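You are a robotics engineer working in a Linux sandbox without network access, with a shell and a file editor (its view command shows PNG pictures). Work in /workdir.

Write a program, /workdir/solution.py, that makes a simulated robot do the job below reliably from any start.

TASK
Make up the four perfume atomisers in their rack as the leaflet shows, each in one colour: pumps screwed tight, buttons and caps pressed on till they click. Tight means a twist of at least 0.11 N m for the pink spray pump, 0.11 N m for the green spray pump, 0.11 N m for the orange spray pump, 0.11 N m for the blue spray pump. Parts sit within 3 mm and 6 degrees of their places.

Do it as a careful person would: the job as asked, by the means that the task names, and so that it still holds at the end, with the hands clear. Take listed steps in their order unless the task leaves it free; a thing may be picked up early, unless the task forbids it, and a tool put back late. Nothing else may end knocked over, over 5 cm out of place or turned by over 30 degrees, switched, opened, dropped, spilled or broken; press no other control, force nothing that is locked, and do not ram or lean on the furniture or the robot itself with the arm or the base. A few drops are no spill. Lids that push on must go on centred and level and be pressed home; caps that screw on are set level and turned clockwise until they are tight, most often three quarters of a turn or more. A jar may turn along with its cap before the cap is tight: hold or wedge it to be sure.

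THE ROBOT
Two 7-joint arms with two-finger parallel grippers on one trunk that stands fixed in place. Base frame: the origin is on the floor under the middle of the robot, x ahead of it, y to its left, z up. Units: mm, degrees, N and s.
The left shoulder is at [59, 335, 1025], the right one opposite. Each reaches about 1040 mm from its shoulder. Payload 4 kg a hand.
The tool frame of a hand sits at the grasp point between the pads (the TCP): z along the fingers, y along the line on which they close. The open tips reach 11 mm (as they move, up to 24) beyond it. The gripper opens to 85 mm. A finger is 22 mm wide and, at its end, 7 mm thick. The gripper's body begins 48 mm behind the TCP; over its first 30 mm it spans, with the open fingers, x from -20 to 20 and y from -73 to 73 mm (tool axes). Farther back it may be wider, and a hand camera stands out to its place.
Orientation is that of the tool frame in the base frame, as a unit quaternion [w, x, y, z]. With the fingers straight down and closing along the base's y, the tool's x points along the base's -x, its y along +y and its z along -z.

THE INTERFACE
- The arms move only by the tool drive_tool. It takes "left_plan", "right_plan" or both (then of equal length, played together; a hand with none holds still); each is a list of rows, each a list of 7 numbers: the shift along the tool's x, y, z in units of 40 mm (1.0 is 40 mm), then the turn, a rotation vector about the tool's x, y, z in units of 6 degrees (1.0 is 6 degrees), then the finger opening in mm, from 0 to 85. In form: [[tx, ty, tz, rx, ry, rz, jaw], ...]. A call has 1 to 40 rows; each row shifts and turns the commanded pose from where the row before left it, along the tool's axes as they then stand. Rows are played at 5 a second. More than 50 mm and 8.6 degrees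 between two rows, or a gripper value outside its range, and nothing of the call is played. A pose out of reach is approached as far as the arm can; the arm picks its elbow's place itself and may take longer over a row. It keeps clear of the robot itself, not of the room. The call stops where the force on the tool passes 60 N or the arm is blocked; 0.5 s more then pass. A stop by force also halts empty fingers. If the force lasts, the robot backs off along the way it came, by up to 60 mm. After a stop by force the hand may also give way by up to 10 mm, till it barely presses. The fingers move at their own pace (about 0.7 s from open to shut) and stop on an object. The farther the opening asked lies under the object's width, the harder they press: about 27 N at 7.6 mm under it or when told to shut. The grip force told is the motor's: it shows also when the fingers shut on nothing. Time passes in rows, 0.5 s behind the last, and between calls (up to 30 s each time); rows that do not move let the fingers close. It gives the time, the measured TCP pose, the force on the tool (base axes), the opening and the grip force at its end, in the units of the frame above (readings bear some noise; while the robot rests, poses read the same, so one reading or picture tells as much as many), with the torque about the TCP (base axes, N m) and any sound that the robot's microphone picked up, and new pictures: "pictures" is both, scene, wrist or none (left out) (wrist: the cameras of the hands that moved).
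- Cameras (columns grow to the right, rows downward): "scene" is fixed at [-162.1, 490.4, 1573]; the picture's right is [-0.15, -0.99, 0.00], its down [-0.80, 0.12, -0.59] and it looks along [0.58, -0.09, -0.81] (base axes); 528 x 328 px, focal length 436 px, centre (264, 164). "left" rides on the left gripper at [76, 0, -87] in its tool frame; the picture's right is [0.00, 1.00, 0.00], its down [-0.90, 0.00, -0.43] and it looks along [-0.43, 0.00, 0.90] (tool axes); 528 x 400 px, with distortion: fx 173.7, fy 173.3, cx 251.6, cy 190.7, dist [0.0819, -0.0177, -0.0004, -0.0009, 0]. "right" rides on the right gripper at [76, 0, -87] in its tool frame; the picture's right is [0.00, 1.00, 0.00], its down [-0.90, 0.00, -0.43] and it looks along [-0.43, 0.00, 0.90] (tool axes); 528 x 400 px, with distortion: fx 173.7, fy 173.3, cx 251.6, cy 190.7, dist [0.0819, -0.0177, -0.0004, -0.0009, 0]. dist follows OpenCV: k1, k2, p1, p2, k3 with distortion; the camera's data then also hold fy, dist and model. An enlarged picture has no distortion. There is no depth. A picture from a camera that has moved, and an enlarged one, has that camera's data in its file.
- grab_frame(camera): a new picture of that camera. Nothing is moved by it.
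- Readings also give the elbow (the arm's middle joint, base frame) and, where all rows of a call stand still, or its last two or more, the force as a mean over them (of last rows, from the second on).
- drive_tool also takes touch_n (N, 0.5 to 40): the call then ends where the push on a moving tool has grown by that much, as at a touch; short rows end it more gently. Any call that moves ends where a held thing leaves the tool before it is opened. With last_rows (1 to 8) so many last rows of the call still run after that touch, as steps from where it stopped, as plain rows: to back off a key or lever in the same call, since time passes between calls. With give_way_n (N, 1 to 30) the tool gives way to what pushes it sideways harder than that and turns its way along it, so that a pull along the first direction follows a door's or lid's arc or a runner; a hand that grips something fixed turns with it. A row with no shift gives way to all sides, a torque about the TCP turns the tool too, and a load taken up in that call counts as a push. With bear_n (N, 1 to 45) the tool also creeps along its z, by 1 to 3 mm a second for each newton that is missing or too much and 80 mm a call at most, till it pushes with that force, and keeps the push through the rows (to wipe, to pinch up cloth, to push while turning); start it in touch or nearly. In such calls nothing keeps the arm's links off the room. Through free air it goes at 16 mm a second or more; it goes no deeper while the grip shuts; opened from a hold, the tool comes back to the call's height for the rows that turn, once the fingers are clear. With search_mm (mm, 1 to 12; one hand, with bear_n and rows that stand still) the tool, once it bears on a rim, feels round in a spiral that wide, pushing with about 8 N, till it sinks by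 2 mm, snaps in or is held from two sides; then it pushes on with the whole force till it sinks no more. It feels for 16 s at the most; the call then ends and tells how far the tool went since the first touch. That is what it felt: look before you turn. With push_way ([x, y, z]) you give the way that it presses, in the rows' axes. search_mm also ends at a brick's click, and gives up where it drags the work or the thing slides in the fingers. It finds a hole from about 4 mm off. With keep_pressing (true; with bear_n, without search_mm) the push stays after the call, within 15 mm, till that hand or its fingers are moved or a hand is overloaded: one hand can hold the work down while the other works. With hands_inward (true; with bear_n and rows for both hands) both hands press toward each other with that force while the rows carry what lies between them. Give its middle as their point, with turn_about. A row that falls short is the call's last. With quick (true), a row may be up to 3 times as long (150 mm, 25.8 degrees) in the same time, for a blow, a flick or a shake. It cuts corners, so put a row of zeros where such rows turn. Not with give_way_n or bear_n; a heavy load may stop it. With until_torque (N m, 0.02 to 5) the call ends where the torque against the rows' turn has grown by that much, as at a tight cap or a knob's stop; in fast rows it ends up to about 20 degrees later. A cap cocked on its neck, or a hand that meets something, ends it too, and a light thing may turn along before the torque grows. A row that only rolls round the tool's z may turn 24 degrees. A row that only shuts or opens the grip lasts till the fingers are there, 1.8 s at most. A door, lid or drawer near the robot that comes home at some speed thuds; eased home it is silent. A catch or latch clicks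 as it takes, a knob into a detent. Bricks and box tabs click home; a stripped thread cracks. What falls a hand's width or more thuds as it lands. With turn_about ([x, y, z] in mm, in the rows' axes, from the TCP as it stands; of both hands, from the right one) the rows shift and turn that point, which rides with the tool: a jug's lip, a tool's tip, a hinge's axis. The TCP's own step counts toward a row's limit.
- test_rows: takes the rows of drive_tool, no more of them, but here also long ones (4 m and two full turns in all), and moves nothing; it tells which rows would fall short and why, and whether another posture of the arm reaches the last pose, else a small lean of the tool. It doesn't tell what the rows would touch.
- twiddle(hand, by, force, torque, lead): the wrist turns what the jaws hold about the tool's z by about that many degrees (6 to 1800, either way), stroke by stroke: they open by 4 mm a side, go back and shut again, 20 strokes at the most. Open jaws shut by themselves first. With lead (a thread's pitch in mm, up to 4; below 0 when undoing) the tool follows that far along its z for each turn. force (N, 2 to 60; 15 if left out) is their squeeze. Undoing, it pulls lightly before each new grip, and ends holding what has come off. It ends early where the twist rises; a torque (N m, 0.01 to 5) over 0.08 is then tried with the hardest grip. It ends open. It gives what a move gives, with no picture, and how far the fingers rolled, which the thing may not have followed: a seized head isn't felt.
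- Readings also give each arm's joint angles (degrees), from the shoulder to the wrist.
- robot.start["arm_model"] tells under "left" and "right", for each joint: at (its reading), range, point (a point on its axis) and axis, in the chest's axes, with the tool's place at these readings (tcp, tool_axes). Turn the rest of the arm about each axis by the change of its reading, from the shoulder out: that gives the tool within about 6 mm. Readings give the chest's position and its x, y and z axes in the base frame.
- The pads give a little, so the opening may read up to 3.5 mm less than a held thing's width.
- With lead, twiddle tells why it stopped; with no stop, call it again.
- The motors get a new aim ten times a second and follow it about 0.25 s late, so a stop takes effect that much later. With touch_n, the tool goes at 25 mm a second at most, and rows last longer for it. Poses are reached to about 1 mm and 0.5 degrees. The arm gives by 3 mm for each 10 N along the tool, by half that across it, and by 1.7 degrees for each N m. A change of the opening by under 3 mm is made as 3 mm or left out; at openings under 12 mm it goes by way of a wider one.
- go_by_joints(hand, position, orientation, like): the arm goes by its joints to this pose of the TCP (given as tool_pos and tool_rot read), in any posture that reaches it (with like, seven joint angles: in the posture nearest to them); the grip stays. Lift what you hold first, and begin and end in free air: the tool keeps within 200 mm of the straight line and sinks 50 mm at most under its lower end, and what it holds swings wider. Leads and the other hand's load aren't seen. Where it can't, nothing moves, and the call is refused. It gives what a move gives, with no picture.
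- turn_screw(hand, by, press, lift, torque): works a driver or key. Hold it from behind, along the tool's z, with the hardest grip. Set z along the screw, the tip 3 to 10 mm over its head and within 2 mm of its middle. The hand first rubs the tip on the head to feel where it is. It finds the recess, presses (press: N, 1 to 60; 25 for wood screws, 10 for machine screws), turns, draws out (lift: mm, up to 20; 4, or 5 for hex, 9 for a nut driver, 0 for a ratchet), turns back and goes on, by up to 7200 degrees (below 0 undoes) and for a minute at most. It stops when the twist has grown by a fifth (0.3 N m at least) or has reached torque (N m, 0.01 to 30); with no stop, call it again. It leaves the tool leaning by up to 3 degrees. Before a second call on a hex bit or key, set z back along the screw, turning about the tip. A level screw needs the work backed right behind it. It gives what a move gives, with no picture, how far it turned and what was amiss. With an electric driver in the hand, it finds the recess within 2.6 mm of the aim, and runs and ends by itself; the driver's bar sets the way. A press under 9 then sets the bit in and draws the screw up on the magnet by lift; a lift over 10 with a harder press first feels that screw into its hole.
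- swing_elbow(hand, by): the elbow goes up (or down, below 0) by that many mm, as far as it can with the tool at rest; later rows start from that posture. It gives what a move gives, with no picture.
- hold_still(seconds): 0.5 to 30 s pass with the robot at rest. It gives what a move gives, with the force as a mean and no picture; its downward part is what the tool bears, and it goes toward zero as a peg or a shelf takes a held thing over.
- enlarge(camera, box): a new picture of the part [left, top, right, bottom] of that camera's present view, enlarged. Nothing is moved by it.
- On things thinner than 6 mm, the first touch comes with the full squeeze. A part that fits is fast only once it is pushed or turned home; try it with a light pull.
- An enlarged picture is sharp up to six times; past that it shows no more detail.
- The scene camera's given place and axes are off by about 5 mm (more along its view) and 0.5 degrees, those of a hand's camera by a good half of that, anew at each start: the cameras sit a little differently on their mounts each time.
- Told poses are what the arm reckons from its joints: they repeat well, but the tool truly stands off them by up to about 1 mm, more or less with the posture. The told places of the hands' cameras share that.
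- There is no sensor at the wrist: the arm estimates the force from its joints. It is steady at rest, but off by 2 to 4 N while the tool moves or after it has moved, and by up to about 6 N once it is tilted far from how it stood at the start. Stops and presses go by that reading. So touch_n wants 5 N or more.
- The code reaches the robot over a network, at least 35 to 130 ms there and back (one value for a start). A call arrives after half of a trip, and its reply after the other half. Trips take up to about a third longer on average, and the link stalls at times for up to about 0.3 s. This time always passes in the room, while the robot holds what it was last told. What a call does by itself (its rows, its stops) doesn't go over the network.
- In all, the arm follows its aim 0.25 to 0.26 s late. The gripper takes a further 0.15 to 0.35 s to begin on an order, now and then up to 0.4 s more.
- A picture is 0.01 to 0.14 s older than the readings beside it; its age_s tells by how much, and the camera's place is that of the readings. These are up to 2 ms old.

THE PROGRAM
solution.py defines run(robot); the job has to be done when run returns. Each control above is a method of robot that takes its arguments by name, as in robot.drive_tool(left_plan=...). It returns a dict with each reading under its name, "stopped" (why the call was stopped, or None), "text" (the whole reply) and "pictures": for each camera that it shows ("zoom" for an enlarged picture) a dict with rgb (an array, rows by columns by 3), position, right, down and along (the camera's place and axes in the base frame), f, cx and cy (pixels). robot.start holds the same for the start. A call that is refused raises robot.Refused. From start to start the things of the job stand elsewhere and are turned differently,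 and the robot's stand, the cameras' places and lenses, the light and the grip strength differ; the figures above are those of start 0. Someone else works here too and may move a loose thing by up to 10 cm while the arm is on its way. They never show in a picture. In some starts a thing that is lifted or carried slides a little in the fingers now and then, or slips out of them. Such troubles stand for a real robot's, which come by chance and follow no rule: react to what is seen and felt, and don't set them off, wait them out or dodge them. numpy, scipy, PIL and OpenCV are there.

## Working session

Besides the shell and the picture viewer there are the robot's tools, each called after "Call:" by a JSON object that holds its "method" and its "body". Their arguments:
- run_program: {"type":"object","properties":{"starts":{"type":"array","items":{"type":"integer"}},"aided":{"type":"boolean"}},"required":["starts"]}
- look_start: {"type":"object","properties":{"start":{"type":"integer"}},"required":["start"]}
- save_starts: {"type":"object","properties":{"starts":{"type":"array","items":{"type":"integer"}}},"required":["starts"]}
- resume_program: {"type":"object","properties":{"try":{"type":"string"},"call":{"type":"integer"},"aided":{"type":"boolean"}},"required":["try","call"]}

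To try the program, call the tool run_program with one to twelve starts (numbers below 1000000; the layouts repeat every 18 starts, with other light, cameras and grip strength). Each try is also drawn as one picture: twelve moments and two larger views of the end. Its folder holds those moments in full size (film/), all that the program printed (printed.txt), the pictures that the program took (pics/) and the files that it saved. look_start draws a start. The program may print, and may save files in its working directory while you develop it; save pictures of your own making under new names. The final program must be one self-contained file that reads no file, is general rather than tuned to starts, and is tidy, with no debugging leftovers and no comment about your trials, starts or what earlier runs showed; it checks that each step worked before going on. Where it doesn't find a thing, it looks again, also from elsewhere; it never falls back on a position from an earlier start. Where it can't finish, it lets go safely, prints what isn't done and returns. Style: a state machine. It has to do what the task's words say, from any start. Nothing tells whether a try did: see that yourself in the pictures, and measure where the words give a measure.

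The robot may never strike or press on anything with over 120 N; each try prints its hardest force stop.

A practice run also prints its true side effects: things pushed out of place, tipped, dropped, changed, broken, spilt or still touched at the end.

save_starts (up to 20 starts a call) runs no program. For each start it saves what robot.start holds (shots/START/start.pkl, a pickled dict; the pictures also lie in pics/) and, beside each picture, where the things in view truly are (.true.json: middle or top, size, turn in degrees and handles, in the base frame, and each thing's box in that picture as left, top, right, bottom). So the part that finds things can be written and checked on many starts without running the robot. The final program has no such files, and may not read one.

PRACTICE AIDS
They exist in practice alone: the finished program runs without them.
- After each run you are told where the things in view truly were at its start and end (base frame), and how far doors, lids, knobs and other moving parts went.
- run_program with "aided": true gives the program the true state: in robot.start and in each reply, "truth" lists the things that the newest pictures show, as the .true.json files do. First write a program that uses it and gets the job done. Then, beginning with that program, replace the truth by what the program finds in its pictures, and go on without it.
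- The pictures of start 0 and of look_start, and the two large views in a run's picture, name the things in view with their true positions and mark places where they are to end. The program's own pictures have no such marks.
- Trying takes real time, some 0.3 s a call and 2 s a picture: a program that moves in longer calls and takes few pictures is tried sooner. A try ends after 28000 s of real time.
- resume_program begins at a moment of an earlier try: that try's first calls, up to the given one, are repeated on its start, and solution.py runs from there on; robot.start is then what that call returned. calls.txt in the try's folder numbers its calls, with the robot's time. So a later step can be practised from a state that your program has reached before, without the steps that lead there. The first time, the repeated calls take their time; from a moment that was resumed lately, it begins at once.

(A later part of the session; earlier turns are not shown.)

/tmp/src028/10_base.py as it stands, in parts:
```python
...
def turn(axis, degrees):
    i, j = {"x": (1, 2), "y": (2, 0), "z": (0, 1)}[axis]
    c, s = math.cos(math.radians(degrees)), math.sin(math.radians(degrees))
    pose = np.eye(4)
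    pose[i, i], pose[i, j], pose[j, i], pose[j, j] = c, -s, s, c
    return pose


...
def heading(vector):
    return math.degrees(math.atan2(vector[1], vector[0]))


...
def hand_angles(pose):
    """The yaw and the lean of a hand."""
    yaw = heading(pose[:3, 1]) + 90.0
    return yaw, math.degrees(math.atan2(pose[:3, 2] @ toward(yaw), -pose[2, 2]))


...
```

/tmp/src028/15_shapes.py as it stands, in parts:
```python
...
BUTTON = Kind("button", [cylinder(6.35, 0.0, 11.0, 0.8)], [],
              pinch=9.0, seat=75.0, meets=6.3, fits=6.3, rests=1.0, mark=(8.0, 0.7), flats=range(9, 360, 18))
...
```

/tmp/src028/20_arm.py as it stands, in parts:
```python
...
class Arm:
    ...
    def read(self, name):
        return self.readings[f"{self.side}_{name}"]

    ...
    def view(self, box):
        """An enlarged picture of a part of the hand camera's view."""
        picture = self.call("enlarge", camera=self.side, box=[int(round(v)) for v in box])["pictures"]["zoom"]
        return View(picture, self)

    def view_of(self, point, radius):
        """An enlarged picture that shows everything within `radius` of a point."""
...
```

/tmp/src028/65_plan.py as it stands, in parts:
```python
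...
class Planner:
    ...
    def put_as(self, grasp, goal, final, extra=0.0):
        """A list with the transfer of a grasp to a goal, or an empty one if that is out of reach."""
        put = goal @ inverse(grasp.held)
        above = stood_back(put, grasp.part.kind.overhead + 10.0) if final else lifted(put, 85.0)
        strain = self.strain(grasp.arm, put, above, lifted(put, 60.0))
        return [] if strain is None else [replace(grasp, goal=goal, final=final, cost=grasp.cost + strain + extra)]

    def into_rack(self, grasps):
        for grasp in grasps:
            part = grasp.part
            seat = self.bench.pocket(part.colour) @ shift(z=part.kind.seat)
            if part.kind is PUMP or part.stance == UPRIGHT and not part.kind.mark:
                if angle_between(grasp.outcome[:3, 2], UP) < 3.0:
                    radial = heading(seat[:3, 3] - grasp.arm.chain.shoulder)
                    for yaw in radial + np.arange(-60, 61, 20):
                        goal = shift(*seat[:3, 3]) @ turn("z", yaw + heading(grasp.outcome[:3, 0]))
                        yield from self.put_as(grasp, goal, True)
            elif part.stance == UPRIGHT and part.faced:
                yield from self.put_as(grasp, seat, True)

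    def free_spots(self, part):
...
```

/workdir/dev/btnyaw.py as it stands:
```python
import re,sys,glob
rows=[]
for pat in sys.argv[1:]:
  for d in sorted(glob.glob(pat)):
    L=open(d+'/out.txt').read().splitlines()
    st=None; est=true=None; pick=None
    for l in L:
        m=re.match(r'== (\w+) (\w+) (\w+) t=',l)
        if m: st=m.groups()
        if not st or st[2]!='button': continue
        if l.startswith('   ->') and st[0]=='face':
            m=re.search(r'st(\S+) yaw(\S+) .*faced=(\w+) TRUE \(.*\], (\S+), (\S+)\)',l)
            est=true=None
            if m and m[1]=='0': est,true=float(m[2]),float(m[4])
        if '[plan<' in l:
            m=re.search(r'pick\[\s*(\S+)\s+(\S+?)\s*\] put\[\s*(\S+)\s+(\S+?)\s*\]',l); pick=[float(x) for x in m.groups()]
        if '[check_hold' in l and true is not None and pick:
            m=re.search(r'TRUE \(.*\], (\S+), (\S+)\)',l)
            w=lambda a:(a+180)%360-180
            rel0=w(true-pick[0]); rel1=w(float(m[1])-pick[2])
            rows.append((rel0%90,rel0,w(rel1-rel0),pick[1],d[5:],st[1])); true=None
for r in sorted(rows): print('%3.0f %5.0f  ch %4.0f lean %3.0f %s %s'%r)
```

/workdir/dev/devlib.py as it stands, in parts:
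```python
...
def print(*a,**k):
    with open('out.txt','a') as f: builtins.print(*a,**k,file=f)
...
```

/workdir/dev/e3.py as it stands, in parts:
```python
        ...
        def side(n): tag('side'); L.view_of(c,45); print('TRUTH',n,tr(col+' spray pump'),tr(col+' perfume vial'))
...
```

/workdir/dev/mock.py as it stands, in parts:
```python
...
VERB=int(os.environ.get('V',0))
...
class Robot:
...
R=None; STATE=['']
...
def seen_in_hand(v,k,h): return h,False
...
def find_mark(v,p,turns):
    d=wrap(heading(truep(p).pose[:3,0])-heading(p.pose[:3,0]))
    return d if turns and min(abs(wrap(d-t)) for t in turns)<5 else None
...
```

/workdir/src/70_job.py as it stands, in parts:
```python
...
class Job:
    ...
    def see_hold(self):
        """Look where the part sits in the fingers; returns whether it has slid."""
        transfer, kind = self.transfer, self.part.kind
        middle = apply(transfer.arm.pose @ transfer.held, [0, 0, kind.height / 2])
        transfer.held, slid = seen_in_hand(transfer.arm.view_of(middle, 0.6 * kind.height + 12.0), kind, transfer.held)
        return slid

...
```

```bash
cd /workdir; cat dev/off.py; cat dev/pm.py; cat src/30_view.py | sed -n '1,200p'; ls runs | cut -c1-3 | uniq -c | tr '\n' ' '
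```

```text
import glob,os,pickle,sys,json,re
exec(''.join(open(f).read() for f in sorted(glob.glob('/workdir/src/*.py'))))
np.set_printoptions(precision=2,suppress=True,linewidth=200)
from PIL import Image,ImageDraw
class FA:
    def __init__(s,pose,gap,err): s.pose,s.gap,s.camera_error=pose,gap,np.array(err,float)
def load(d):
    L=pickle.load(open(f'/workdir/runs/{d}/log.pkl','rb'))
    if 'pic' not in L[0]:
        out=[]
        for q in L:
            if 'f' not in q or 'dist' in q: continue
            T=shift(*q['tp']);T[:3,:3]=q['tR']
            out.append(dict(pic=q,tag=q['tag'],side=q['side'],tool=T,gap=q['gap'],err=np.zeros(3),truth=q['truth'],i=len(out)+1))
        return out
    fs=sorted(glob.glob(f'/workdir/runs/{d}/pics/*_zoom.png'),key=lambda f:int(os.path.basename(f).split('_')[0]))
    for i,q in enumerate(L): q['i']=i+1; q['file']=fs[len(fs)-len(L)+i]
    return L
def view(q,err=None):
    p=dict(q['pic'])
    if 'rgb' not in p: p['rgb']=np.array(Image.open(q['file']).convert('RGB'))
    return View(p,FA(q['tool'],q['gap'],q['err'] if err is None else err))
def truth(L): return {t['name']:t for q in L[::-1] for t in (q['truth'] or [])}
def true_board(T):
    po=np.array(T['orange spray pump']['centre']); a=T['orange spray pump']['yaw']
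    c=apply(shift(*po)@turn('z',a),[-178,-20,0]); l=turn('z',-a)[:3,:3]@c
    l[0]=round(l[0]/50)*50; l[1]=686+round((l[1]-686)/50)*50; l[2]=758
    return turn('z',a)@shift(*l)
def draw(v,pts=(),sc=1,text='',crop=None):
    im=cv2.resize(v.rgb.astype(np.uint8),None,fx=sc,fy=sc,interpolation=cv2.INTER_CUBIC)
    for P,c in pts:
        for p in P: cv2.circle(im,tuple(np.round(((p+.5)*sc-.5)*16).astype(int).tolist()),12,c,-1,cv2.LINE_AA,4)
    if crop is not None:
        c,h=crop; im=cv2.getRectSubPix(im,(2*h,2*h),tuple((np.array(c)*sc).tolist()))
    cv2.putText(im,text,(2,12),0,.4,(255,255,0),1); return im
def mont(ims,cols,f='/workdir/dev/a.png'):
    w=max(i.shape[1] for i in ims);h=max(i.shape[0] for i in ims)
    M=Image.new('RGB',(w*cols,h*((len(ims)+cols-1)//cols)))
    for k,i in enumerate(ims): M.paste(Image.fromarray(i),(w*(k%cols),h*(k//cols)))
    M.save(f)
import sys,glob,json,os
from PIL import Image,ImageDraw
def picmap(d):
    calls=[int(l.split()[0]) for l in open(f'/workdir/runs/{d}/calls.txt') if 'enlarge' in l]
    fs=sorted(glob.glob(f'/workdir/runs/{d}/pics/*_zoom.png'),key=lambda f:int(os.path.basename(f).split('_')[0]))
    return dict(zip(calls,fs))
if __name__=='__main__':
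    d=sys.argv[1]; M=picmap(d); ns=[int(x) for x in sys.argv[2:]]; cols=3 if len(ns)>4 else 2; W,H=(440,333) if cols==3 else (528,400)
    im=Image.new('RGB',(cols*W,((len(ns)+cols-1)//cols)*H))
    for k,n in enumerate(ns):
        p=Image.open(M[n]).convert('RGB').resize((W,H)); ImageDraw.Draw(p).text((4,4),str(n),fill='yellow'); im.paste(p,(k%cols*W,k//cols*H))
    im.save('/workdir/dev/a.png')
# ---------------------------------------------------------------- pictures

# For each colour: its hue, the hue's tolerance, and the least saturation on plain ground and on wood.
COLOURS = {"pink": (338.0, 22.0, 0.14, 0.25), "green": (128.0, 42.0, 0.11, 0.15),
           "orange": (27.0, 14.0, 0.3, 0.62), "blue": (218.0, 26.0, 0.18, 0.2)}


def ramp(values, low, high):
    return np.clip((values - low) / (high - low), 0.0, 1.0)


class View:
    """An undistorted picture with its camera; a hand's view also knows where its fingers were."""

    def __init__(self, picture, arm=None):
        self.rgb = np.asarray(picture["rgb"], np.float32)
        self.f = picture["f"]
        self.centre = np.array([picture["cx"], picture["cy"]]) - 0.5
        self.camera = shift(*picture["position"])
        axes = np.array([picture["right"], picture["down"], picture["along"]], float).T
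        self.camera[:3, :3] = Rotation.from_matrix(axes).as_matrix()
        self.tool, self.gap = (arm.pose, arm.gap) if arm else (None, None)
        if arm:
            self.camera[:3, 3] += self.tool[:3, :3] @ arm.camera_error

    @property
    def eye(self):
        return self.camera[:3, 3]

    def project(self, points):
        local = (np.asarray(points, float) - self.eye) @ self.camera[:3, :3]
        return self.centre + self.f * local[..., :2] / np.maximum(local[..., 2:], 1.0)

    def on_level(self, pixels, z):
        """Where the lines of sight through these pixels meet the height z."""
        flat = (np.asarray(pixels, float) - self.centre) / self.f
        rays = np.concatenate([flat, np.ones_like(flat[..., :1])], axis=-1) @ self.camera[:3, :3].T
        return self.eye + rays * ((z - self.eye[2]) / np.minimum(rays[..., 2:], -1e-3))

    def scale(self, point):
        """Pixels for each millimetre at a point."""
        return self.f / max((point - self.eye) @ self.camera[:3, 2], 1.0)

    def sees(self, pixels, border=2.0):
        rows, columns = self.rgb.shape[:2]
        return np.all((pixels >= border) & (pixels <= np.array([columns, rows]) - 1 - border), axis=-1)

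    def sample(self, image, pixels):
        """Bilinear samples of an image at pixels given as an n x m x 2 array."""
        pixels = np.asarray(pixels, np.float32)
        return cv2.remap(image, pixels[..., 0], pixels[..., 1], cv2.INTER_LINEAR, borderMode=cv2.BORDER_REPLICATE)

    def at(self, image, points):
        """An image's values where these points appear."""
        return self.sample(image, self.project(points)[None])[0]

    def paint(self, clouds, grow=0):
        """A mask of what the convex hulls of these point clouds cover, grown by some pixels."""
        mask = np.zeros(self.rgb.shape[:2], np.uint8)
        for cloud in clouds:
            corners = cv2.convexHull(np.clip(self.project(cloud), -1e4, 1e4).astype(np.float32))
            cv2.fillConvexPoly(mask, np.round(corners * 16).astype(np.int32), 1, shift=4)
        return grown(mask, grow)

    @cached_property
    def fingers(self):
        return self.paint([] if self.tool is None else [apply(self.tool, cloud) for cloud in finger_clouds(self.gap)])

    @cached_property
    def tones(self):
        """Hue, saturation and brightness, after the colour cast is taken out."""
        smooth = cv2.GaussianBlur(self.rgb, (0, 0), 0.7)
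        top = smooth.max(axis=2)
        grey = (top > 60) & (top < 245) & (top - smooth.min(axis=2) < 0.25 * top)
        if grey.mean() > 0.1:
            cast = np.median(smooth[grey] / smooth[grey].mean(axis=1, keepdims=True), axis=0)
            smooth = smooth / cast.astype(np.float32)
        hue, saturation, brightness = cv2.split(cv2.cvtColor(smooth, cv2.COLOR_RGB2HSV))
        return hue, saturation * brightness / (brightness + 8.0), brightness

    def tint(self, colour, wood=0):
        """From 0 to 1, how surely each pixel has a colour; `wood` marks where the ground is wooden."""
        hue, saturation, _ = self.tones
        middle, tolerance, on_plain, on_wood = COLOURS[colour]
        least = np.where(wood, on_wood, on_plain)
        near = ramp(np.abs(wrap(hue - middle)), 1.2 * tolerance, 0.8 * tolerance)
        return (near * ramp(saturation, least - 0.05, least + 0.05)).astype(np.float32)

    @cached_property
    def glare(self):
        return ramp(self.rgb.max(axis=2), 235.0, 250.0)

    @cached_property
    def contrast(self):
        """Brightness and two colour differences, on a scale on which shade counts for little."""
        level = np.log(cv2.GaussianBlur(self.rgb, (0, 0), 0.7) + 20.0)
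        return level @ np.array([[0.2, 0.7, 0.4], [0.2, -0.7, 0.4], [0.2, 0.0, -0.8]], np.float32)

    def outline(self, cloud, count):
        """Points on the outline of a convex cloud, and their outward normals in the picture."""
        pixels = self.project(cloud)
        order = cv2.convexHull(pixels.astype(np.float32), returnPoints=False)[:, 0]
        order = np.append(order, order[0])
        sides = np.diff(pixels[order], axis=0)
        run = np.concatenate([[0], np.cumsum(np.linalg.norm(sides, axis=1))])
        places = (np.arange(count) + 0.5) / count * run[-1]
        points = np.column_stack([np.interp(places, run, cloud[order, k]) for k in range(3)])
        normals = unit(sides[np.minimum(np.searchsorted(run, places) - 1, len(sides) - 1)]) @ [[0, -1], [1, 0]]
        return points, normals

    def slopes(self, pixels, normals, offsets, image):
        """The slope of an image along each normal, at offsets that lie half a pixel apart."""
        lines = pixels[:, None] + offsets[:, None] * normals[:, None]
        across = (normals @ [[0, -1], [1, 0]])[:, None]
        profile = sum(self.sample(image, lines + side * across) for side in (-1.5, 0.0, 1.5)) / 3
        return gaussian_filter1d(profile, 2.0, axis=1, order=1)

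    def edges(self, pixels, normals, reach, image=None):
        """Along each normal, the offset of the strongest edge within `reach` pixels, and its strength.

        With an image of its own, only edges at which that image falls outward count.
        """
        offsets = np.arange(-reach - 3.0, reach + 3.01, 0.5)
        slope = self.slopes(pixels, normals, offsets, self.contrast if image is None else image)
        strength = np.linalg.norm(slope, axis=2) if image is None else np.maximum(-slope, 0.0)
        best = (strength * np.exp(-0.5 * (offsets / (reach + 1.0)) ** 2))[:, 5:-5].argmax(axis=1) + 5
        before, peak, after = (strength[np.arange(len(best)), best + k] for k in (-1, 0, 1))
        fine = np.clip(0.5 * (before - after) / np.minimum(before - 2 * peak + after, -1e-9), -1, 1)
        return offsets[best] + 0.5 * fine, peak


def grown(mask, pixels):
    return cv2.dilate(mask, cv2.getStructuringElement(cv2.MORPH_ELLIPSE, (2 * round(pixels) + 1,) * 2))


def shrunk(mask, pixels):
    return 1 - grown(1 - mask, pixels)


      1 002       1 003       1 004       6 005       1 006       3 007       1 008       2 009       3 010       2 011       1 012       2 013       2 014       4 015       8 016       1 017      12 018       1 019       3 020      12 021      12 022       4 023       1 024       4 025       3 026       3 027      12 028       4 029 
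```

```bash
cd /workdir; sed -n '/^class Arm/,$p' src/20_arm.py; python3 dev/endbtn.py 028
```

```text
class Arm:
    """One arm with its gripper and camera; keeps track of the pose that it was last told."""

    def __init__(self, robot, side, readings):
        self.robot, self.side, self.readings = robot, side, readings
        self.chain = Chain(robot.start["arm_model"][side], np.array(robot.start["chest position"], float))
        self.aim = self.pose
        self.jaw = min(OPEN, self.gap)
        self.camera_errors = []
        self.sounds = ""

    def read(self, name):
        return self.readings[f"{self.side}_{name}"]

    @property
    def pose(self):
        w, x, y, z = self.read("tool_rot")
        pose = shift(*self.read("tool_pos"))
        pose[:3, :3] = Rotation.from_quat([x, y, z, w]).as_matrix()
        return pose

    @property
    def joints(self):
        return np.array(self.read("joint angles"), float)

    @property
    def gap(self):
        return float(self.read("finger_gap"))

    @property
    def is_loaded(self):
        """Whether something keeps the fingers from closing."""
        return self.gap > self.jaw + 4.0

    @property
    def clicked(self):
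        return "snap" in self.sounds

    @property
    def camera_error(self):
        return np.median(self.camera_errors, axis=0) if self.camera_errors else np.zeros(3)

    def call(self, control, **arguments):
        try:
            reply = getattr(self.robot, control)(**arguments)
        except self.robot.Refused as refusal:
            raise Setback(f"{control} was refused: {refusal}") from refusal
        self.readings.update(reply)
        self.sounds += "".join(line for line in reply["text"].splitlines() if line.startswith("heard"))
        return reply

    def play(self, poses, **options):
        """Play one row for each pose. Returns why the arm stopped, or None."""
        for first in range(0, len(poses), 40):
            rows = []
            for pose in poses[first:first + 40]:
                step = inverse(self.aim) @ pose
                move = np.r_[step[:3, 3].round(1), rotation_vector(step).round(2)]    # the controller's resolution
                rows.append([*(move / ROW_UNITS).tolist(), float(self.jaw)])
                self.aim = self.aim @ twist(move)
            stopped = self.call("drive_tool", **{f"{self.side}_plan": rows}, **options)["stopped"]
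            if stopped:
                self.aim = self.pose
                return stopped
        return None

    def move(self, poses):
        """Play poses through free air, and check that the hand arrived."""
        stopped = self.play(poses)
        if stopped:
            raise Setback(f"the {self.side} arm was stopped: {stopped}")
        if self.is_off(2.5, 1.0):
            self.rest()
        if self.is_off(2.5, 1.0):
            self.aim = self.pose
            if self.play(between(self.aim, poses[-1])) or self.is_off(3.0, 1.5):
                self.aim = self.pose
                raise Setback(f"the {self.side} arm fell short")

    def line(self, pose, step=30.0):
        self.move(between(self.aim, pose, step))

    def lower(self, pose, step, touch):
        """Go down to a pose until something is touched; returns by how much the hand stayed above it."""
        self.play(between(self.aim, pose, step), touch_n=touch)
        return self.pose[2, 3] - pose[2, 3]

    def press(self, force, **options):
        """Press straight down with a force."""
        self.play([self.aim] * 8, bear_n=force, push_way=(-UP @ self.aim[:3, :3]).tolist(), **options)
        self.aim = self.pose

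    def press_till_click(self):
        """Press harder and harder, unless something gives way without a click."""
        lowest = self.pose[2, 3] - 4.0
        for force in (14.0, 22.0, 30.0):
            self.press(force)
            if self.clicked or self.pose[2, 3] < lowest:
                break
        return self.clicked

    def is_off(self, length, angle):
        error = inverse(self.aim) @ self.pose
        return np.linalg.norm(error[:3, 3]) > length or np.linalg.norm(rotation_vector(error)) > angle

    def swing(self, pose, joints):
        """Go by the joints to a pose, in a chosen posture."""
        x, y, z, w = Rotation.from_matrix(pose[:3, :3]).as_quat().tolist()
        reply = self.call("go_by_joints", hand=self.side, position=pose[:3, 3].tolist(),
                          orientation=[w, x, y, z], like=np.asarray(joints).tolist())
        self.aim = pose
        if reply["stopped"] or self.is_off(2.0, 1.0):
            self.aim = self.pose
        if reply["stopped"]:
            raise Setback(f"the {self.side} arm was stopped: {reply['stopped']}")

    def grip(self, opening):
        self.jaw = opening
        self.play([self.aim])

    def holds(self, width):
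        return self.jaw < self.gap and -4.0 < self.gap - width < 2.5

    def rest(self, seconds=0.5):
        self.call("hold_still", seconds=seconds)

    def view(self, box):
        """An enlarged picture of a part of the hand camera's view."""
        picture = self.call("enlarge", camera=self.side, box=[int(round(v)) for v in box])["pictures"]["zoom"]
        return View(picture, self)

    def view_of(self, point, radius):
        """An enlarged picture that shows everything within `radius` of a point."""
        lens = self.robot.start["pictures"][self.side]
        x, y, depth = apply(inverse(self.pose @ CAMERA), point)
        square = (x * x + y * y) / depth ** 2
        scale = lens["f"] * (1 + lens["dist"][0] * square + lens["dist"][1] * square ** 2) / depth
        rows, columns = lens["rgb"].shape[:2]
        height = np.clip(scale * radius * math.sqrt(1 + square), rows / 12, rows / 2)
        width = height * columns / rows
        u = np.clip(lens["cx"] + scale * x, width, columns - width)
        v = np.clip(lens["cy"] + scale * y, height, rows - height)
        return self.view([u - width, v - height, u + width, v + height])


112 [-1.8, -2.5, 0.4, -1.0]
113 [1.2, 0.4, -0.8, 0.5]
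114 [0.4, 0.8, 0.1, -0.1]
115 [-1.0, 3.2, -5.1, 0.0]
116 [-0.5, 1.2, -0.9, '-']
117 [-1.9, 2.2, 1.4, 0.1]
118 ['-', '-', '-', '-']
119 [-1.5, -1.9, 1.8, -2.3]
120 [-0.4, 0.6, -0.1, -0.3]
121 [1.5, 0.0, 0.2, -0.0]
122 [0.6, -5.2, -0.7, -1.7]
123 ['-', '-', '-', 5.4]
```

```bash
cd /workdir; ls runs/028_start112; grep -h "button" runs/028_start112/*.txt | head -12 | cut -c1-220; grep -h -A14 "== insert .* button" runs/021_*/out.txt | grep -c "click"; grep -h -A30 "== insert .* button" runs/021_start*/out.txt | sed -n '1,34p' | cut -c1-230
```

```text
calls.txt
film
film.png
pics
printed.txt
solution.py
orange button, PICK: it is no longer where it was
0
== insert pink button t=1068.4 wall=1843
  #519 drive l n28 t=1074.7 p [681.3 123.4 905.2] e [-0.72 -0.43 -0.6 ] F [ 0.1  0.  -1.1] T [ 0.11 -0.05  0.11] g 12.8 26.8 q [ 31  50  21  58  -9  67 -41]  
  #520 pic81 insert_pink_button
    [fit<moved] sup 0.90 d[1.1  0.42 0.  ] r[ 0. -0. -0.] 
    [seen_in_hand<check_hold] change [1.16 0.11 0.2 ] rot[-0.  0.  0.] mid[684.71 125.13 883.91] 
    [check_hold<insert] held[-0.88  0.11 27.05] TRUE ([684.0, 125.0, 884.0], -90.0, 1) 
  #521 pic82 insert_pink_button
    [locate_stack<sight_pocket] sup 0.78 n2 top818.0 d[ 1.34 -0.18  0.  ] r[ 0.   -0.   -0.21] 
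    [sight_pocket<insert] d[ 1.34 -0.18  0.  ] 
  #522 drive l n7 t=1077.0 p [722.2 143.8 880.3] e [-0.28  0.4  -1.54] F [ 0.6 -0.7 -3.5] T [ 0.24 -0.01  0.22] g 12.8 26.9 q [ 26  56  20  50 -10  68 -39]  
  #523 drive l n1 t=1077.9 p [721.6 143.  879.8] e [-1.03 -0.02 -0.52] F [ 1.   0.  -4.3] T [ 0.18 -0.01  0.12] g 12.8 26.8 q [ 26  56  20  51 -10  68 -39]  
  #524 drive l n1 t=1078.7 p [722.7 144.  878.8] e [-0.71  0.58 -0.04] F [ 1.6 -0.3 -2.9] T [0.21 0.18 0.09] g 12.8 26.8 q [ 26  56  20  50 -10  68 -39]  
  #525 drive l n5 t=1080.5 p [722.4 143.9 869.8] e [-1.03  0.47  0.29] F [-0.4 -1.6 -0.7] T [ 0.24 -0.09  0.09] g 12.8 26.2 q [ 26  56  20  51 -10  67 -39] {'touch_n': 6.0} ['heard: snap', "stopped in row 5 (left hand): the force 
    [feed<insert] True TRUE [([725.0, 145.0, 814.0], -56.0, 0), ([725.0, 145.0, 849.0], -90.0, 0)] 
== press pink button t=1080.5 wall=1872
  #526 drive l n8 t=1082.7 p [724.5 143.3 869.5] e [ 2.1 -0.6 -0.3] F [-3.4  0.5 13.7] T [ 0.16 -0.01  0.12] g 12.8 26.7 q [ 26  56  20  52 -10  66 -39] {'bear_n': 14.0, 'push_way': [-0.1758404285086141, -0.0004157173122276772, 0.
  #527 drive l n1 t=1084.3 p [724.5 143.8 868.6] e [ 0.   0.5 -0.9] F [ 0.3 -1.2 -2. ] T [0.2  0.04 0.16] g 28.8 0.0 q [ 26  56  20  52 -10  66 -39]  
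  #528 drive l n3 t=1085.5 p [723.8 143.1 890.4] e [ -0.69  -0.15 -14.11] F [ 1.9  0.3 -2.1] T [0.07 0.29 0.11] g 28.8 0.0 q [ 26  55  20  49 -10  70 -39]  
  #529 hold_ l n0 t=1086.6 p [723.6 143.  890.1] e [ -0.89  -0.25 -14.41] F [ 1.8  0.7 -1.7] T [0.01 0.26 0.1 ] g 28.8 0.1 q [ 26  55  20  49 -10  70 -39] {'seconds': 0.5} 
  #530 drive l n1 t=1087.5 p [724.3 144.1 904.3] e [-0.23  0.77 -0.2 ] F [ 0.2  0.3 -2. ] T [ 0.12 -0.08  0.08] g 28.8 0.0 q [ 26  54  20  48 -10  71 -39]  
== check pink button t=1087.5 wall=1886
  #531 drive l n11 t=1091.1 p [582.8 151.7 895.6] e [-0.3  -0.1   0.73] F [-0.2 -0.7 -0.5] T [ 0.12 -0.01  0.15] g 85.2 0.0 q [ 23  27   4 112   0  12  -5]  
  #532 pic83 check_pink_button
    [locate_stack<fault_seen] sup 0.84 n3 top842.7 d[ 0.37 -1.05  0.  ] r[ 0.    0.   -0.03] 
    [locate_stack<fault_seen] sup 0.62 n2 top818.0 d[ 0.36 -1.03  0.  ] r[ 0.    0.   -0.03] 
    [colour_share<fault_seen] 0.98 
    [settle<fault_seen] sup 0.93 pink button mid[725.05 144.02 848.2 ] st0 yaw-90 top-51 sc0.97 d5.2 faced=True TRUE ([725.0, 145.0, 849.0], -89.0, 0) 
    [fit<fit_nozzle] sup 1.00 d[ 0.   -0.05  0.28] r[0.   0.   0.43] 
    [fit_nozzle<find_mark] 0.9 -> 1.3133382195833048 
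    [find_mark<fault_seen] 1.3133382195833048 of 11 str 0.8466488122940063 
    [fault_seen<check] None 
--
== insert green button t=1110.6 wall=1924
  #546 drive l n17 t=1114.7 p [681.2 103.4 908.2] e [-0.13  0.08  0.81] F [ 1.9 -1.6 -2.7] T [0.19 0.14 0.01] g 12.8 27.3 q [22 47  7 61 -8 62 12]  
```

```bash
cd /workdir; head -c 600 runs/028_start115/calls.txt; echo; python3 dev/btnyaw.py 'runs/018_*' 'runs/02[01]_*' | awk '{print $2, $4}' | python3 -c "
import sys,collections
D=collections.defaultdict(list)
for l in sys.stdin:
    r,c=map(float,l.split()); D[round((r-9)/18)*18+9].append(int(c))
for k in sorted(D): print(k,D[k])"
```

```text
1 0.1 s enlarge
2 0.1 s enlarge
3 6.9 s drive_tool
4 12.7 s drive_tool
5 12.7 s enlarge
6 15.9 s drive_tool
7 16.0 s enlarge
8 18.0 s drive_tool
9 18.0 s enlarge
10 21.2 s drive_tool
11 25.0 s drive_tool
12 25.1 s enlarge
13 27.1 s drive_tool
14 27.1 s enlarge
15 31.4 s drive_tool
16 35.3 s drive_tool
17 35.4 s enlarge
18 39.3 s drive_tool
19 39.3 s enlarge
20 43.3 s drive_tool
21 43.4 s enlarge
22 48.3 s drive_tool
23 51.1 s drive_tool
24 51.1 s enlarge
25 55.0 s drive_tool
26 59.1 s drive_tool
27 59.1 s enlarge
28 59.6 s enlarge
29 62.7 s drive_tool
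30 62.8 s enlarge
31 65.6 s drive_tool
32 
-171 [0, 0, -1, -8, 0, 0, 0, 0]
-153 [0, 1, 0, 0]
-135 [0, 1, 1, 0, 0]
-117 [1, 1, 1, 0, 0, 3, -1, 0, 0, 0, 0, 0]
-99 [0, 0, 0, 0, 0, 1, 0, -1, 0, -4, 0, 0, -1, 1]
-81 [0, 5, 0, 0, 0, -1, 0, -1]
-63 [0, 0, -1, 0, 0, 0, 0, 0, 0, 0, -1, 0, -4, -1, -1, 0, 0, -1, -1]
-45 [1, 1, 0, 0, 0, 1, 1, 1, -1]
-27 [-1, 0, -1, 0, 0]
-9 [0, 1, 1]
9 [0, 0, 0, 0]
27 [1, 1]
45 [0]
63 [1, 1]
81 [-1, -1]
99 [0, -1]
117 [0, 0]
153 [1, -1]
171 [1]
```

```bash
cd /workdir; python3 - <<'E'
import re
p='src/65_plan.py'; s=open(p).read()
s=s.replace('''    @property
    def outcome(self):''','''    @property
    def shows_nozzle(self):
        """Whether the part is a button that goes into the rack with its nozzle toward the hand's camera."""
        return self.final and self.part.kind is BUTTON and abs(heading(-self.held[:3, 1])) < 54.0

    @property
    def outcome(self):''')
s=s.replace('''                yield from self.put_as(grasp, seat, True)
''','''                unwatched = part.kind is BUTTON and not replace(grasp, final=True).shows_nozzle
                yield from self.put_as(grasp, seat, True, 18.0 * unwatched)
''')
open(p,'w').write(s)
p='src/70_job.py'; s=open(p).read()
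s=s.replace('''        transfer.held, slid = seen_in_hand(transfer.arm.view_of(middle, 0.6 * kind.height + 12.0), kind, transfer.held)
''','''        view = transfer.arm.view_of(middle, 0.6 * kind.height + 12.0)
        transfer.held, slid = seen_in_hand(view, kind, transfer.held)
        if transfer.shows_nozzle:    # a button can turn between the pads
            angle = find_mark(view, replace(self.part, pose=view.tool @ transfer.held), range(-16, 17, 4))
            transfer.held = transfer.held @ turn("z", angle or 0.0)
''')
open(p,'w').write(s)
E
cat dev/mockall.sh; cat dev/mock.py | head -120; sed -n '/^class Pilot/,$p' src/60_pilot.py
```

```text
cd /workdir; (python3 dev/mock.py 0 1 2 3 4 5 6 7 8 > /tmp/m1.txt 2>&1 &  python3 dev/mock.py 9 10 11 12 13 14 15 16 17 > /tmp/m2.txt 2>&1; wait); cat /tmp/m1.txt /tmp/m2.txt | grep -v "^  " | uniq -c | grep -v "All four" | sed 's/array([^)]*)//'
exec(open('/workdir/dev/off.py').read())
import time,traceback,copy
from collections import Counter
VERB=int(os.environ.get('V',0))
def world(s):
    T={}
    for c in ['scene','left','right']:
        for t in json.load(open(f'/workdir/shots/{s}/pics/000_{c}.true.json'))['things']: T[t['name']]=t
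    B=true_board(T); W=[]
    extra={(11,'green',BUTTON):(781,-73),(11,'pink',BUTTON):(785,-117)}
    for k in KINDS:
        for c in COLOURS:
            n=[n for n in T if n.startswith(c) and n.endswith(k.name)]
            if not n:
                xy=extra.get((s,c,k),tuple(apply(B,[-240,-20,0])[:2])); W.append(Part(c,k,resting(k,0,[*xy,758],30),detail=5)); continue
            t=T[n[0]]; z=t['foot_top_z'][0]+(40 if k is PUMP else 0)
            W.append(Part(c,k,resting(k,t['tilt'],[*t['centre'][:2],round(z)],t['yaw']),detail=5))
    return B,W
class Ref(Exception): pass
class Robot:
    Refused=Ref
    def __init__(s,n):
        s.start=pickle.load(open(f'/workdir/shots/{n}/start.pkl','rb')); s.B,s.W=world(n); s.t=0; s.st=Counter()
        s.ch={a:Chain(s.start['arm_model'][a],np.array(s.start['chest position'])) for a in('left','right')}
        s.q={a:np.array(s.start[a+'_joint angles']) for a in s.ch}; s.gap={a:85. for a in s.ch}
        s.P={}
        for a in s.ch:
            w,x,y,z=s.start[a+'_tool_rot']; P=shift(*s.start[a+'_tool_pos']); P[:3,:3]=Rotation.from_quat([x,y,z,w]).as_matrix(); s.P[a]=P
        s.held=None; s.minm=99; s.minc=99; s.turn=0
    def reply(s,stopped=None,text=''):
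        r=dict(stopped=stopped,text=text,pictures={'zoom':None})
        for a in s.ch:
            x,y,z,w=Rotation.from_matrix(s.P[a][:3,:3]).as_quat()
            r.update({a+'_tool_pos':s.P[a][:3,3].copy(),a+'_tool_rot':[w,x,y,z],a+'_joint angles':s.q[a].copy(),a+'_finger_gap':s.gap[a]})
        return r
    def drive_tool(s,left_plan=None,right_plan=None,**o):
        a='left' if left_plan else 'right'; rows=left_plan or right_plan; s.t+=.7+.2*len(rows)
        if 'until_torque' in o:
            s.turn+=1
            return s.reply('torque')
        for r in rows:
            m=np.array(r[:6])*ROW_UNITS
            if np.linalg.norm(m[:3])>50 or np.linalg.norm(m[3:])>8.6: raise Ref(f'row {m}')
            s.P[a]=s.P[a]@twist(m); s.q[a],mg=s.ch[a].follow(s.q[a],[s.P[a]])
            if mg<s.minm: s.minm=mg; s.whereM=(STATE[0],a,s.q[a].round())
            if s.held and s.held[0]==a: s.held[1].pose=s.P[a]@s.held[2]
            c=apply(s.P[a],[0,0,PINCH]); near=[p for p in s.W if p.kind.coloured[0].distance(apply(inverse(p.pose),c))<8]
            if r[6]<s.gap[a] and near and r[6]<2*near[0].kind.radius and not s.held:
                p=min(near,key=lambda p:(-KINDS.index(p.kind))); s.gap[a]=width_of(p,hand_angles(s.P[a])[0]); s.held=(a,p,inverse(s.P[a])@p.pose)
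            elif not(s.held and s.held[0]==a) or r[6]>s.gap[a]:
                if s.held and s.held[0]==a:
                    p=s.held[1]; s.held=None
                    if p.stance==0: p.pose=shift(*p.pose[:3,3])@turn('z',heading(p.pose[:3,0]))
                s.gap[a]=r[6]
            bodies=[b for p in s.W if not(s.held and p is s.held[1]) for b in p.bodies]+[(x,s.B) for x in(RACK,LEAFLET,*BATTENS)]
            cl=clearance(apply(s.P[a],hand_cloud(round(s.gap[a]))),bodies)
            if s.held and s.held[0]==a:
                h=s.held[1]; cl=min(cl,clearance(apply(h.pose,h.kind.cloud[::2]),[b for p in s.W if p.colour!=h.colour for b in p.bodies]))
            if cl<s.minc: s.minc=cl; s.whereC=(STATE[0],a)
        return s.reply(text='heard: snap' if 'bear_n' in o else '')
    def hold_still(s,seconds): s.t+=seconds; return s.reply()
    def enlarge(s,**k): s.t+=.2; s.st['pic']+=1; return s.reply()
    def go_by_joints(s,hand,position,orientation,like):
        w,x,y,z=orientation; P=shift(*position); P[:3,:3]=Rotation.from_quat([x,y,z,w]).as_matrix()
        s.P[hand]=P; s.q[hand]=s.ch[hand].follow(like,[P,P])[0]; s.t+=8; s.st['swing'+('H' if s.held else '')]+=1
        if s.held: s.held[1].pose=P@s.held[2]
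        return s.reply()
class View:
    def __init__(s,p,arm=None):
        if arm: s.tool=arm.pose; s.eye=(arm.pose@CAMERA)[:3,3]
View.sees=lambda s,p,*a: np.ones(1,bool); View.project=lambda s,p: p
R=None; STATE=['']
def truep(part): return next(p for p in R.W if p.colour==part.colour and p.kind is part.kind)
def camera_offset(v): return np.zeros(3)
def guess_racks(v): return [(6,R.B)]
def slide_onto_edges(v,s,pose,*a): return pose
def fit(v,s,pose,*a,**k): return pose,1
def dot_colours(v,p): return list(COLOURS)
def colour_share(v,p): return 1
def contour(*a): return np.zeros((40,3)),None
def points_backward(v,p): return False
def locate_stack(v,parts,b): return np.eye(4),1
def seen_in_hand(v,k,h): return h,False
def take_in(v,b):
    for p in R.W:
        if not any(f.colour==p.colour and f.kind is p.kind for f in b.fitted+b.loose):
            q=replace(p)
            if p.stance==0 and p.kind.mark: q.pose=p.pose@turn('z',90*(hash(p.colour)%4))
            b.loose.append(q)
def find_mark(v,p,turns):
    d=wrap(heading(truep(p).pose[:3,0])-heading(p.pose[:3,0]))
    return d if turns and min(abs(wrap(d-t)) for t in turns)<5 else None
def wrapstate(n):
    f=getattr(Job,n)
    def g(self):
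        STATE[0]=f'{n} {self.step.colour} {self.step.kind.name}'; t=R.t; c=time.time()
        try: return f(self)
        finally:
            R.st[n]+=1; TT[n]+=R.t-t
            if VERB>1 or VERB and n=='pick' and self.transfer:
                x=self.transfer
                print('  ',STATE[0],round(R.t-t),f'cpu{time.time()-c:.1f}',x and n=='pick' and (x.arm.side,x.final,np.round(hand_angles(x.pick)),np.round(hand_angles(x.put)),x.opening,round(x.cost),self.bench.local(x.goal[:3,3]).round()))
    setattr(Job,n,g)
for st in State: wrapstate(st.name.lower())
if __name__=='__main__':
  for n in map(int,sys.argv[1:]):
    R=Robot(n); TT=Counter(); c=time.time()
    if os.environ.get('MESS'):
        rng=np.random.default_rng(n+int(os.environ['MESS'])*100); b=Bench(R.B)
        for p in [R.W[i] for i in rng.permutation(16)[:6]]:
            for _ in range(200):
                pt=b.under(p.middle+rng.uniform(30,100)*toward(rng.uniform(0,360)))
                st=90 if p.kind is PUMP else rng.choice([0,0,90] if p.kind is VIAL else [0,90,180])
                pose=resting(p.kind,st,pt,rng.uniform(0,360)); cl=apply(pose,p.kind.cloud)
                if all(b.ground(x) is BOARD for x in cl[::9]) and clearance(cl,[x for o in R.W if o is not p for x in o.bodies]+[(x,R.B) for x in(RACK,STAND,*BATTENS)])>12: p.pose=pose; break
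    try: run(R)
    except Exception: traceback.print_exc()
    print(n,'t',round(R.t),'cpu',round(time.time()-c),'margin',round(R.minm,1),R.whereM,'clear',round(R.minc,1),R.whereC,{k:v for k,v in R.st.items() if k in('swing','swingH','set_down','pic','recover','survey')})
    if VERB: print({k:round(v) for k,v in TT.items()})
class Pilot:
    """Takes one hand at a time through free air, clear of the bench and of the joints' limits."""

    def __init__(self, arms, bench):
        self.arms, self.bench = arms, bench
        self.out = list(arms)    # the arms that are not parked

    def other(self, arm):
        return next(other for other in self.arms if other is not arm)

    def parked(self, arm, yaw=None):
        """The pose at which a hand is out of the other one's way and has room to turn."""
        direction = 0.6 * heading(self.bench.pose[:3, 1]) + math.copysign(14.0, arm.chain.shoulder[1])
        point = (arm.chain.shoulder + 430.0 * toward(direction)) * [1, 1, 0] + PARK_HEIGHT * UP
        return hand_pose(point, direction if yaw is None else yaw, 5.0)

    def slack(self, arm, *poses):
        """How far these poses lie within an arm's reach and off the other, parked hand."""
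        spot = self.parked(self.other(arm))[:3, 3]
        return min(min(arm.chain.slack(pose), apart(arm.chain.wrist(pose), spot) - 220.0) for pose in poses)

    def arm_for(self, point):
        """The arm that is better placed for a point; the one at work has a head start."""
        return min(self.arms, key=lambda arm: max(apart(arm.chain.shoulder, point), 680.0) - 40.0 * (arm in self.out))

    def routes(self, start, end, shape, but=()):
        """Ways up, across and down between two poses, for a shape in the tool frame; the shorter turn comes first."""
        obstacles = self.bench.obstacles(but)
        vials_about = sum(part.kind is VIAL for part in self.bench.fitted) < len(POCKETS)
        floor = self.bench.height(BOARD) + (VIAL.height if vials_about else CAP.height) + 10.0
        spin = wrap(hand_angles(end)[0] - hand_angles(start)[0])
        for way in [spin] + [spin - math.copysign(360.0, spin)] * int(abs(spin) > 30.0):
            for z in np.arange(min(start[2, 3], end[2, 3]), PARK_HEIGHT + 80.0, 12.0):
                first, last = (at_height(pose, max(z, pose[2, 3])) for pose in (start, end))
                across = [first] + between(first, last, 32.0, way)
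                points = np.vstack([apply(pose, shape) for pose in across])
                if points[:, 2].min() > floor and clearance(points, obstacles) > 14.0:
                    yield between(start, first, 20.0) + across + [last] + between(last, end, 20.0)
                    break

    def approaches(self, arm, goal, shape):
        """Ways to a pose: straight on, or else by a new posture at the parking place (given first, or None)."""
        for route in self.routes(arm.aim, goal, shape):
            yield None, route
        turned = self.parked(arm, hand_angles(goal)[0])
        for route in itertools.islice(self.routes(turned, goal, shape), 1):
            for joints in arm.chain.postures(turned):
                yield joints, route

    def travel(self, arm, goal, load=NO_LOAD, then=((),)):
        """Take a hand to a pose, in a posture from which one of the lists of poses in `then` can follow."""
        if self.other(arm) in self.out:
            self.park(self.other(arm))
        self.out = [arm]
        self.fly(arm, goal, load, then)

    def best_way(self, arm, goal, shape, then):
        """The margin to the joints' limits, the new posture if any, and the route of a good way to a pose."""
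        best = 0.0, None, None
        for (joints, route), sequel in ((way, sequel) for way in self.approaches(arm, goal, shape) for sequel in then):
            margin = arm.chain.follow(arm.joints if joints is None else joints, route + list(sequel))[1]
            if margin > best[0] + 1.0:
                best = margin, joints, route
            if margin > 9.0:
                break
        return best

    def fly(self, arm, goal, load=NO_LOAD, then=((),)):
        shape = np.vstack([moving_hand(arm.gap, arm.jaw), load])
        _, joints, route = self.best_way(arm, goal, shape, then)
        if route is None:
            raise Setback(f"the {arm.side} arm has no way to {goal[:3, 3].round()}")
        if joints is not None:
            self.withdraw(arm, shape)
            arm.swing(self.parked(arm, hand_angles(goal)[0]), joints)
        arm.move(route)

    def withdraw(self, arm, shape):
        """Take a hand to its parking place, turned whichever way is easiest."""
        ends = [self.parked(arm, hand_angles(arm.aim)[0] + angle) for angle in (0, 60, -60, 120, -120)]
        routes = [route for end in ends for route in self.routes(arm.aim, end, shape)]
        if not routes:
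            raise Setback(f"the {arm.side} arm has no way back")
        easiest = max(routes, key=lambda route: min(arm.chain.follow(arm.joints, route)[1], 9.0) - 0.1 * len(route))
        stopped = arm.play(easiest)
        if stopped:
            raise Setback(f"the {arm.side} arm was stopped: {stopped}")

    def park(self, arm):
        self.fly(arm, self.parked(arm))
        self.out = [other for other in self.out if other is not arm]

    def vantage(self, arm, points, offset):
        """A hand pose whose camera sees points from this offset, or from somewhat farther; None if there is none."""
        middle = np.mean(points, axis=0)
        radial, now = heading(middle - arm.chain.shoulder), hand_angles(arm.aim)[0]
        attitudes = sorted(itertools.product(radial + np.arange(-120, 121, 20), (-15, 0, 10, 20, 30, 42)),
                           key=lambda pair: abs(pair[0] - radial) + 0.8 * abs(wrap(pair[0] - now)) + abs(pair[1] - 18))
        obstacles, shape = self.bench.obstacles(), hand_cloud(OPEN)
        for extra, (yaw, lean) in itertools.product((0, 25, 50, 90), attitudes):
            pose = hand_pose([0, 0, 0], yaw, lean)
            pose = shift(*(middle + offset + extra * unit(offset) - (pose @ CAMERA)[:3, 3])) @ pose
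            if (self.slack(arm, pose) > 20.0 and all(map(in_sight, apply(inverse(pose), points)))
                    and clearance(apply(pose, shape), obstacles) > 16.0):
                return pose
        return None

    def look_from(self, points, offset):
        """Bring a camera to about this offset from some points; returns its arm, or None if neither gets there."""
        first = self.arm_for(np.mean(points, axis=0))
        for arm in (first, self.other(first)):
            pose = self.vantage(arm, points, np.asarray(offset, float))
            if pose is not None:
                arm.jaw = OPEN
                self.travel(arm, pose)
                return arm
        return None

    def over_plain_board(self, arm):
        """Hand poses at which the camera sees the finger tips against the front of the board, the handiest first."""
        yaw = heading(self.bench.pose[:3, 1])
        poses = [hand_pose(apply(self.bench.pose, [x, -60, 125]), yaw, 22.0) for x in range(-240, 241, 60)]
        return sorted((pose for pose in poses if self.slack(arm, pose) > 20.0),
                      key=lambda pose: apart(pose[:3, 3], arm.chain.shoulder))


def in_sight(point):
    """Whether a point in the tool frame shows in the hand's picture, well off the open fingers."""
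    x, y, depth = apply(inverse(CAMERA), point)
    line = CAMERA[:3, 3] + np.arange(60.0, 170.0, 8.0)[:, None] * unit(point - CAMERA[:3, 3])
    return (abs(x) < 0.95 * depth and -0.8 * depth < y < 0.35 * depth
            and np.linalg.norm(line[:, None] - hand_cloud(OPEN), axis=2).min() > 20.0)
```

```bash
cd /workdir; python3 - <<'E'
p='src/65_plan.py'; s=open(p).read()
s=s.replace('''a button that goes into the rack with its nozzle toward the hand's camera."""
        return self.final and self.part.kind is BUTTON and''','''a button whose nozzle is known to face the hand's camera."""
        return self.part.kind is BUTTON and self.part.faced and''')
s=s.replace('''                unwatched = part.kind is BUTTON and not replace(grasp, final=True).shows_nozzle
                yield from self.put_as(grasp, seat, True, 18.0 * unwatched)
''','''                yield from self.put_as(grasp, seat, True, -18.0 * grasp.shows_nozzle)
''')
open(p,'w').write(s)
p='dev/mock.py'; s=open(p).read()
s=s.replace("            R.st[n]+=1; TT[n]+=R.t-t\n","            R.st[n]+=1; TT[n]+=R.t-t\n            x=self.transfer\n            if n=='pick' and x and x.part.kind is BUTTON and x.final: BT.append((x.arm.side[0],round(heading(-x.held[:3,1])),round(hand_angles(x.put)[1]),round(x.cost)))\n")
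s=s.replace("R=Robot(n); TT=Counter();","R=Robot(n); TT=Counter(); BT=[];").replace("    if VERB: print({k","    print('BT',BT)\n    if VERB: print({k")
open(p,'w').write(s)
E
time bash dev/mockall.sh | cut -c1-250
```

```text
      1 0 t 1192 cpu 23 margin 10.9 ('seek pink button', 'left', ) clear 2.7 ('screw blue pump', 'left') {'pic': 130, 'survey': 1, 'swing': 5, 'set_down': 2}
      1 BT [('l', 45, 0, -5), ('l', 153, 10, 18), ('l', 45, 10, -12), ('l', 45, 10, -10)]
      1 1 t 1188 cpu 15 margin 15.5 ('face blue button', 'right', ) clear 2.2 ('screw pink pump', 'right') {'pic': 131, 'swing': 1, 'survey': 1, 'set_down': 1}
      1 BT [('l', 133, 20, 7), ('l', 152, 20, 7), ('r', 133, 20, 10), ('r', -45, -10, 1)]
      1 2 t 1172 cpu 13 margin 17.3 ('face pink button', 'right', ) clear 2.7 ('insert orange vial', 'left') {'pic': 132, 'swing': 1, 'survey': 1, 'set_down': 1}
      1 BT [('r', -133, 20, 5), ('l', -170, 20, 6), ('l', 152, 20, 6), ('r', -153, 10, 2)]
      1 3 t 1234 cpu 25 margin 9.5 ('face pink button', 'left', ) clear 2.7 ('screw green pump', 'left') {'pic': 140, 'survey': 1, 'set_down': 4, 'swing': 3}
      1 BT [('l', -45, 10, -10), ('l', 45, 10, -9), ('l', 9, 10, -6), ('l', 27, 10, -13)]
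      1 4 t 1186 cpu 17 margin 20.1 ('face blue vial', 'left', ) clear 2.3 ('screw orange pump', 'right') {'pic': 129, 'survey': 1, 'set_down': 1}
      1 BT [('l', 27, -10, 8), ('l', 153, 10, 4), ('l', 116, 20, 20), ('r', -152, 20, 9)]
      1 5 t 1212 cpu 17 margin 11.6 ('insert orange vial', 'left', ) clear 2.2 ('screw green pump', 'right') {'pic': 141, 'survey': 1, 'set_down': 2, 'swing': 1}
      1 BT [('l', 171, 10, 6), ('l', 152, 20, 3), ('l', -170, 20, 15), ('r', -153, 10, 6)]
      1 6 t 1132 cpu 22 margin 10.1 ('seek pink vial', 'right', ) clear 2.7 ('screw blue pump', 'right') {'pic': 130, 'survey': 1, 'set_down': 1, 'swing': 1}
      1 BT [('r', -45, 10, -7), ('r', -45, 10, -10), ('r', -28, 20, -11), ('r', -27, 10, -12)]
      1 7 t 1142 cpu 14 margin 18.0 ('face pink button', 'left', ) clear 2.3 ('screw blue pump', 'right') {'pic': 125, 'survey': 1}
      1 BT [('l', 27, -10, -3), ('l', 135, 10, 2), ('l', -170, 20, 6), ('l', -150, 30, 11)]
      1 8 t 1315 cpu 24 margin 8.9 ('set_down green cap', 'right', ) clear 2.0 ('insert blue vial', 'left') {'pic': 150, 'survey': 1, 'set_down': 5, 'swing': 3}
      1 BT [('l', 153, 10, 6), ('l', 133, 20, 6), ('r', 171, 10, 7), ('r', -153, 10, 6)]
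      1 9 t 1183 cpu 18 margin 12.1 ('pick pink vial', 'left', ) clear 2.7 ('screw pink pump', 'left') {'pic': 131, 'survey': 1, 'swing': 3, 'set_down': 2}
      1 BT [('l', 27, 10, -9), ('l', 27, 10, -9), ('l', 45, 10, -11), ('l', 45, 10, -8)]
      1 10 t 1101 cpu 26 margin 9.6 ('pick blue button', 'right', ) clear -0.5 ('pick orange button', 'right') {'pic': 122, 'survey': 1}
      1 BT [('r', -9, 10, -8), ('r', -27, 10, -12), ('r', 9, 10, 2), ('r', 45, 10, -5)]
      1 11 t 1267 cpu 23 margin 11.8 ('pick pink button', 'right', ) clear 2.7 ('screw pink pump', 'left') {'pic': 143, 'survey': 1, 'set_down': 3, 'swing': 2}
      1 BT [('r', -152, 20, 4), ('r', -170, 20, 3), ('l', 152, 20, 9), ('l', 150, 30, 7)]
      1 12 t 1176 cpu 18 margin 19.2 ('face pink vial', 'right', ) clear 2.3 ('screw pink pump', 'right') {'pic': 135, 'survey': 1, 'set_down': 2, 'swing': 1}
      1 BT [('r', -170, 20, 3), ('r', -135, 10, 2), ('r', -153, 10, 2), ('r', -170, 20, 7)]
      1 13 t 1219 cpu 19 margin 15.9 ('face blue button', 'left', ) clear 2.2 ('screw blue pump', 'right') {'pic': 136, 'survey': 1, 'set_down': 1}
      1 BT [('l', -135, 0, 26), ('l', 98, 20, 6), ('l', 135, 10, 4), ('l', -170, 20, 8)]
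      1 14 t 1171 cpu 17 margin 20.9 ('face pink button', 'right', ) clear 2.2 ('screw pink pump', 'right') {'pic': 131, 'survey': 1, 'set_down': 1}
      1 BT [('l', 116, 20, 20), ('l', 116, 20, 46), ('r', 153, 10, 3), ('r', -99, 10, 6)]
      1 15 t 1214 cpu 15 margin 18.7 ('face pink button', 'left', ) clear 2.3 ('screw green pump', 'right') {'pic': 140, 'survey': 1, 'set_down': 3, 'swing': 1}
      1 BT [('l', 171, 10, 2), ('l', 116, 20, 15), ('l', 133, 20, 4), ('r', 133, 20, 10)]
      1 16 t 1189 cpu 20 margin 9.3 ('face orange button', 'right', ) clear 2.2 ('screw pink pump', 'right') {'pic': 133, 'survey': 1, 'set_down': 1, 'swing': 1}
      1 BT [('r', -116, 20, 7), ('l', 152, 20, 3), ('r', -117, 10, 7), ('l', 131, 30, 17)]
      1 17 t 1173 cpu 21 margin 9.0 ('set_down blue vial', 'right', ) clear 2.7 ('screw pink pump', 'right') {'pic': 130, 'survey': 1, 'set_down': 2, 'swing': 1, 'swingH': 1}
      1 BT [('r', -9, 10, -10), ('r', -45, 10, -10), ('r', 47, 20, 2), ('r', -45, 10, -13)]
real	2m58.345s
user	5m45.869s
sys	0m0.386s
```

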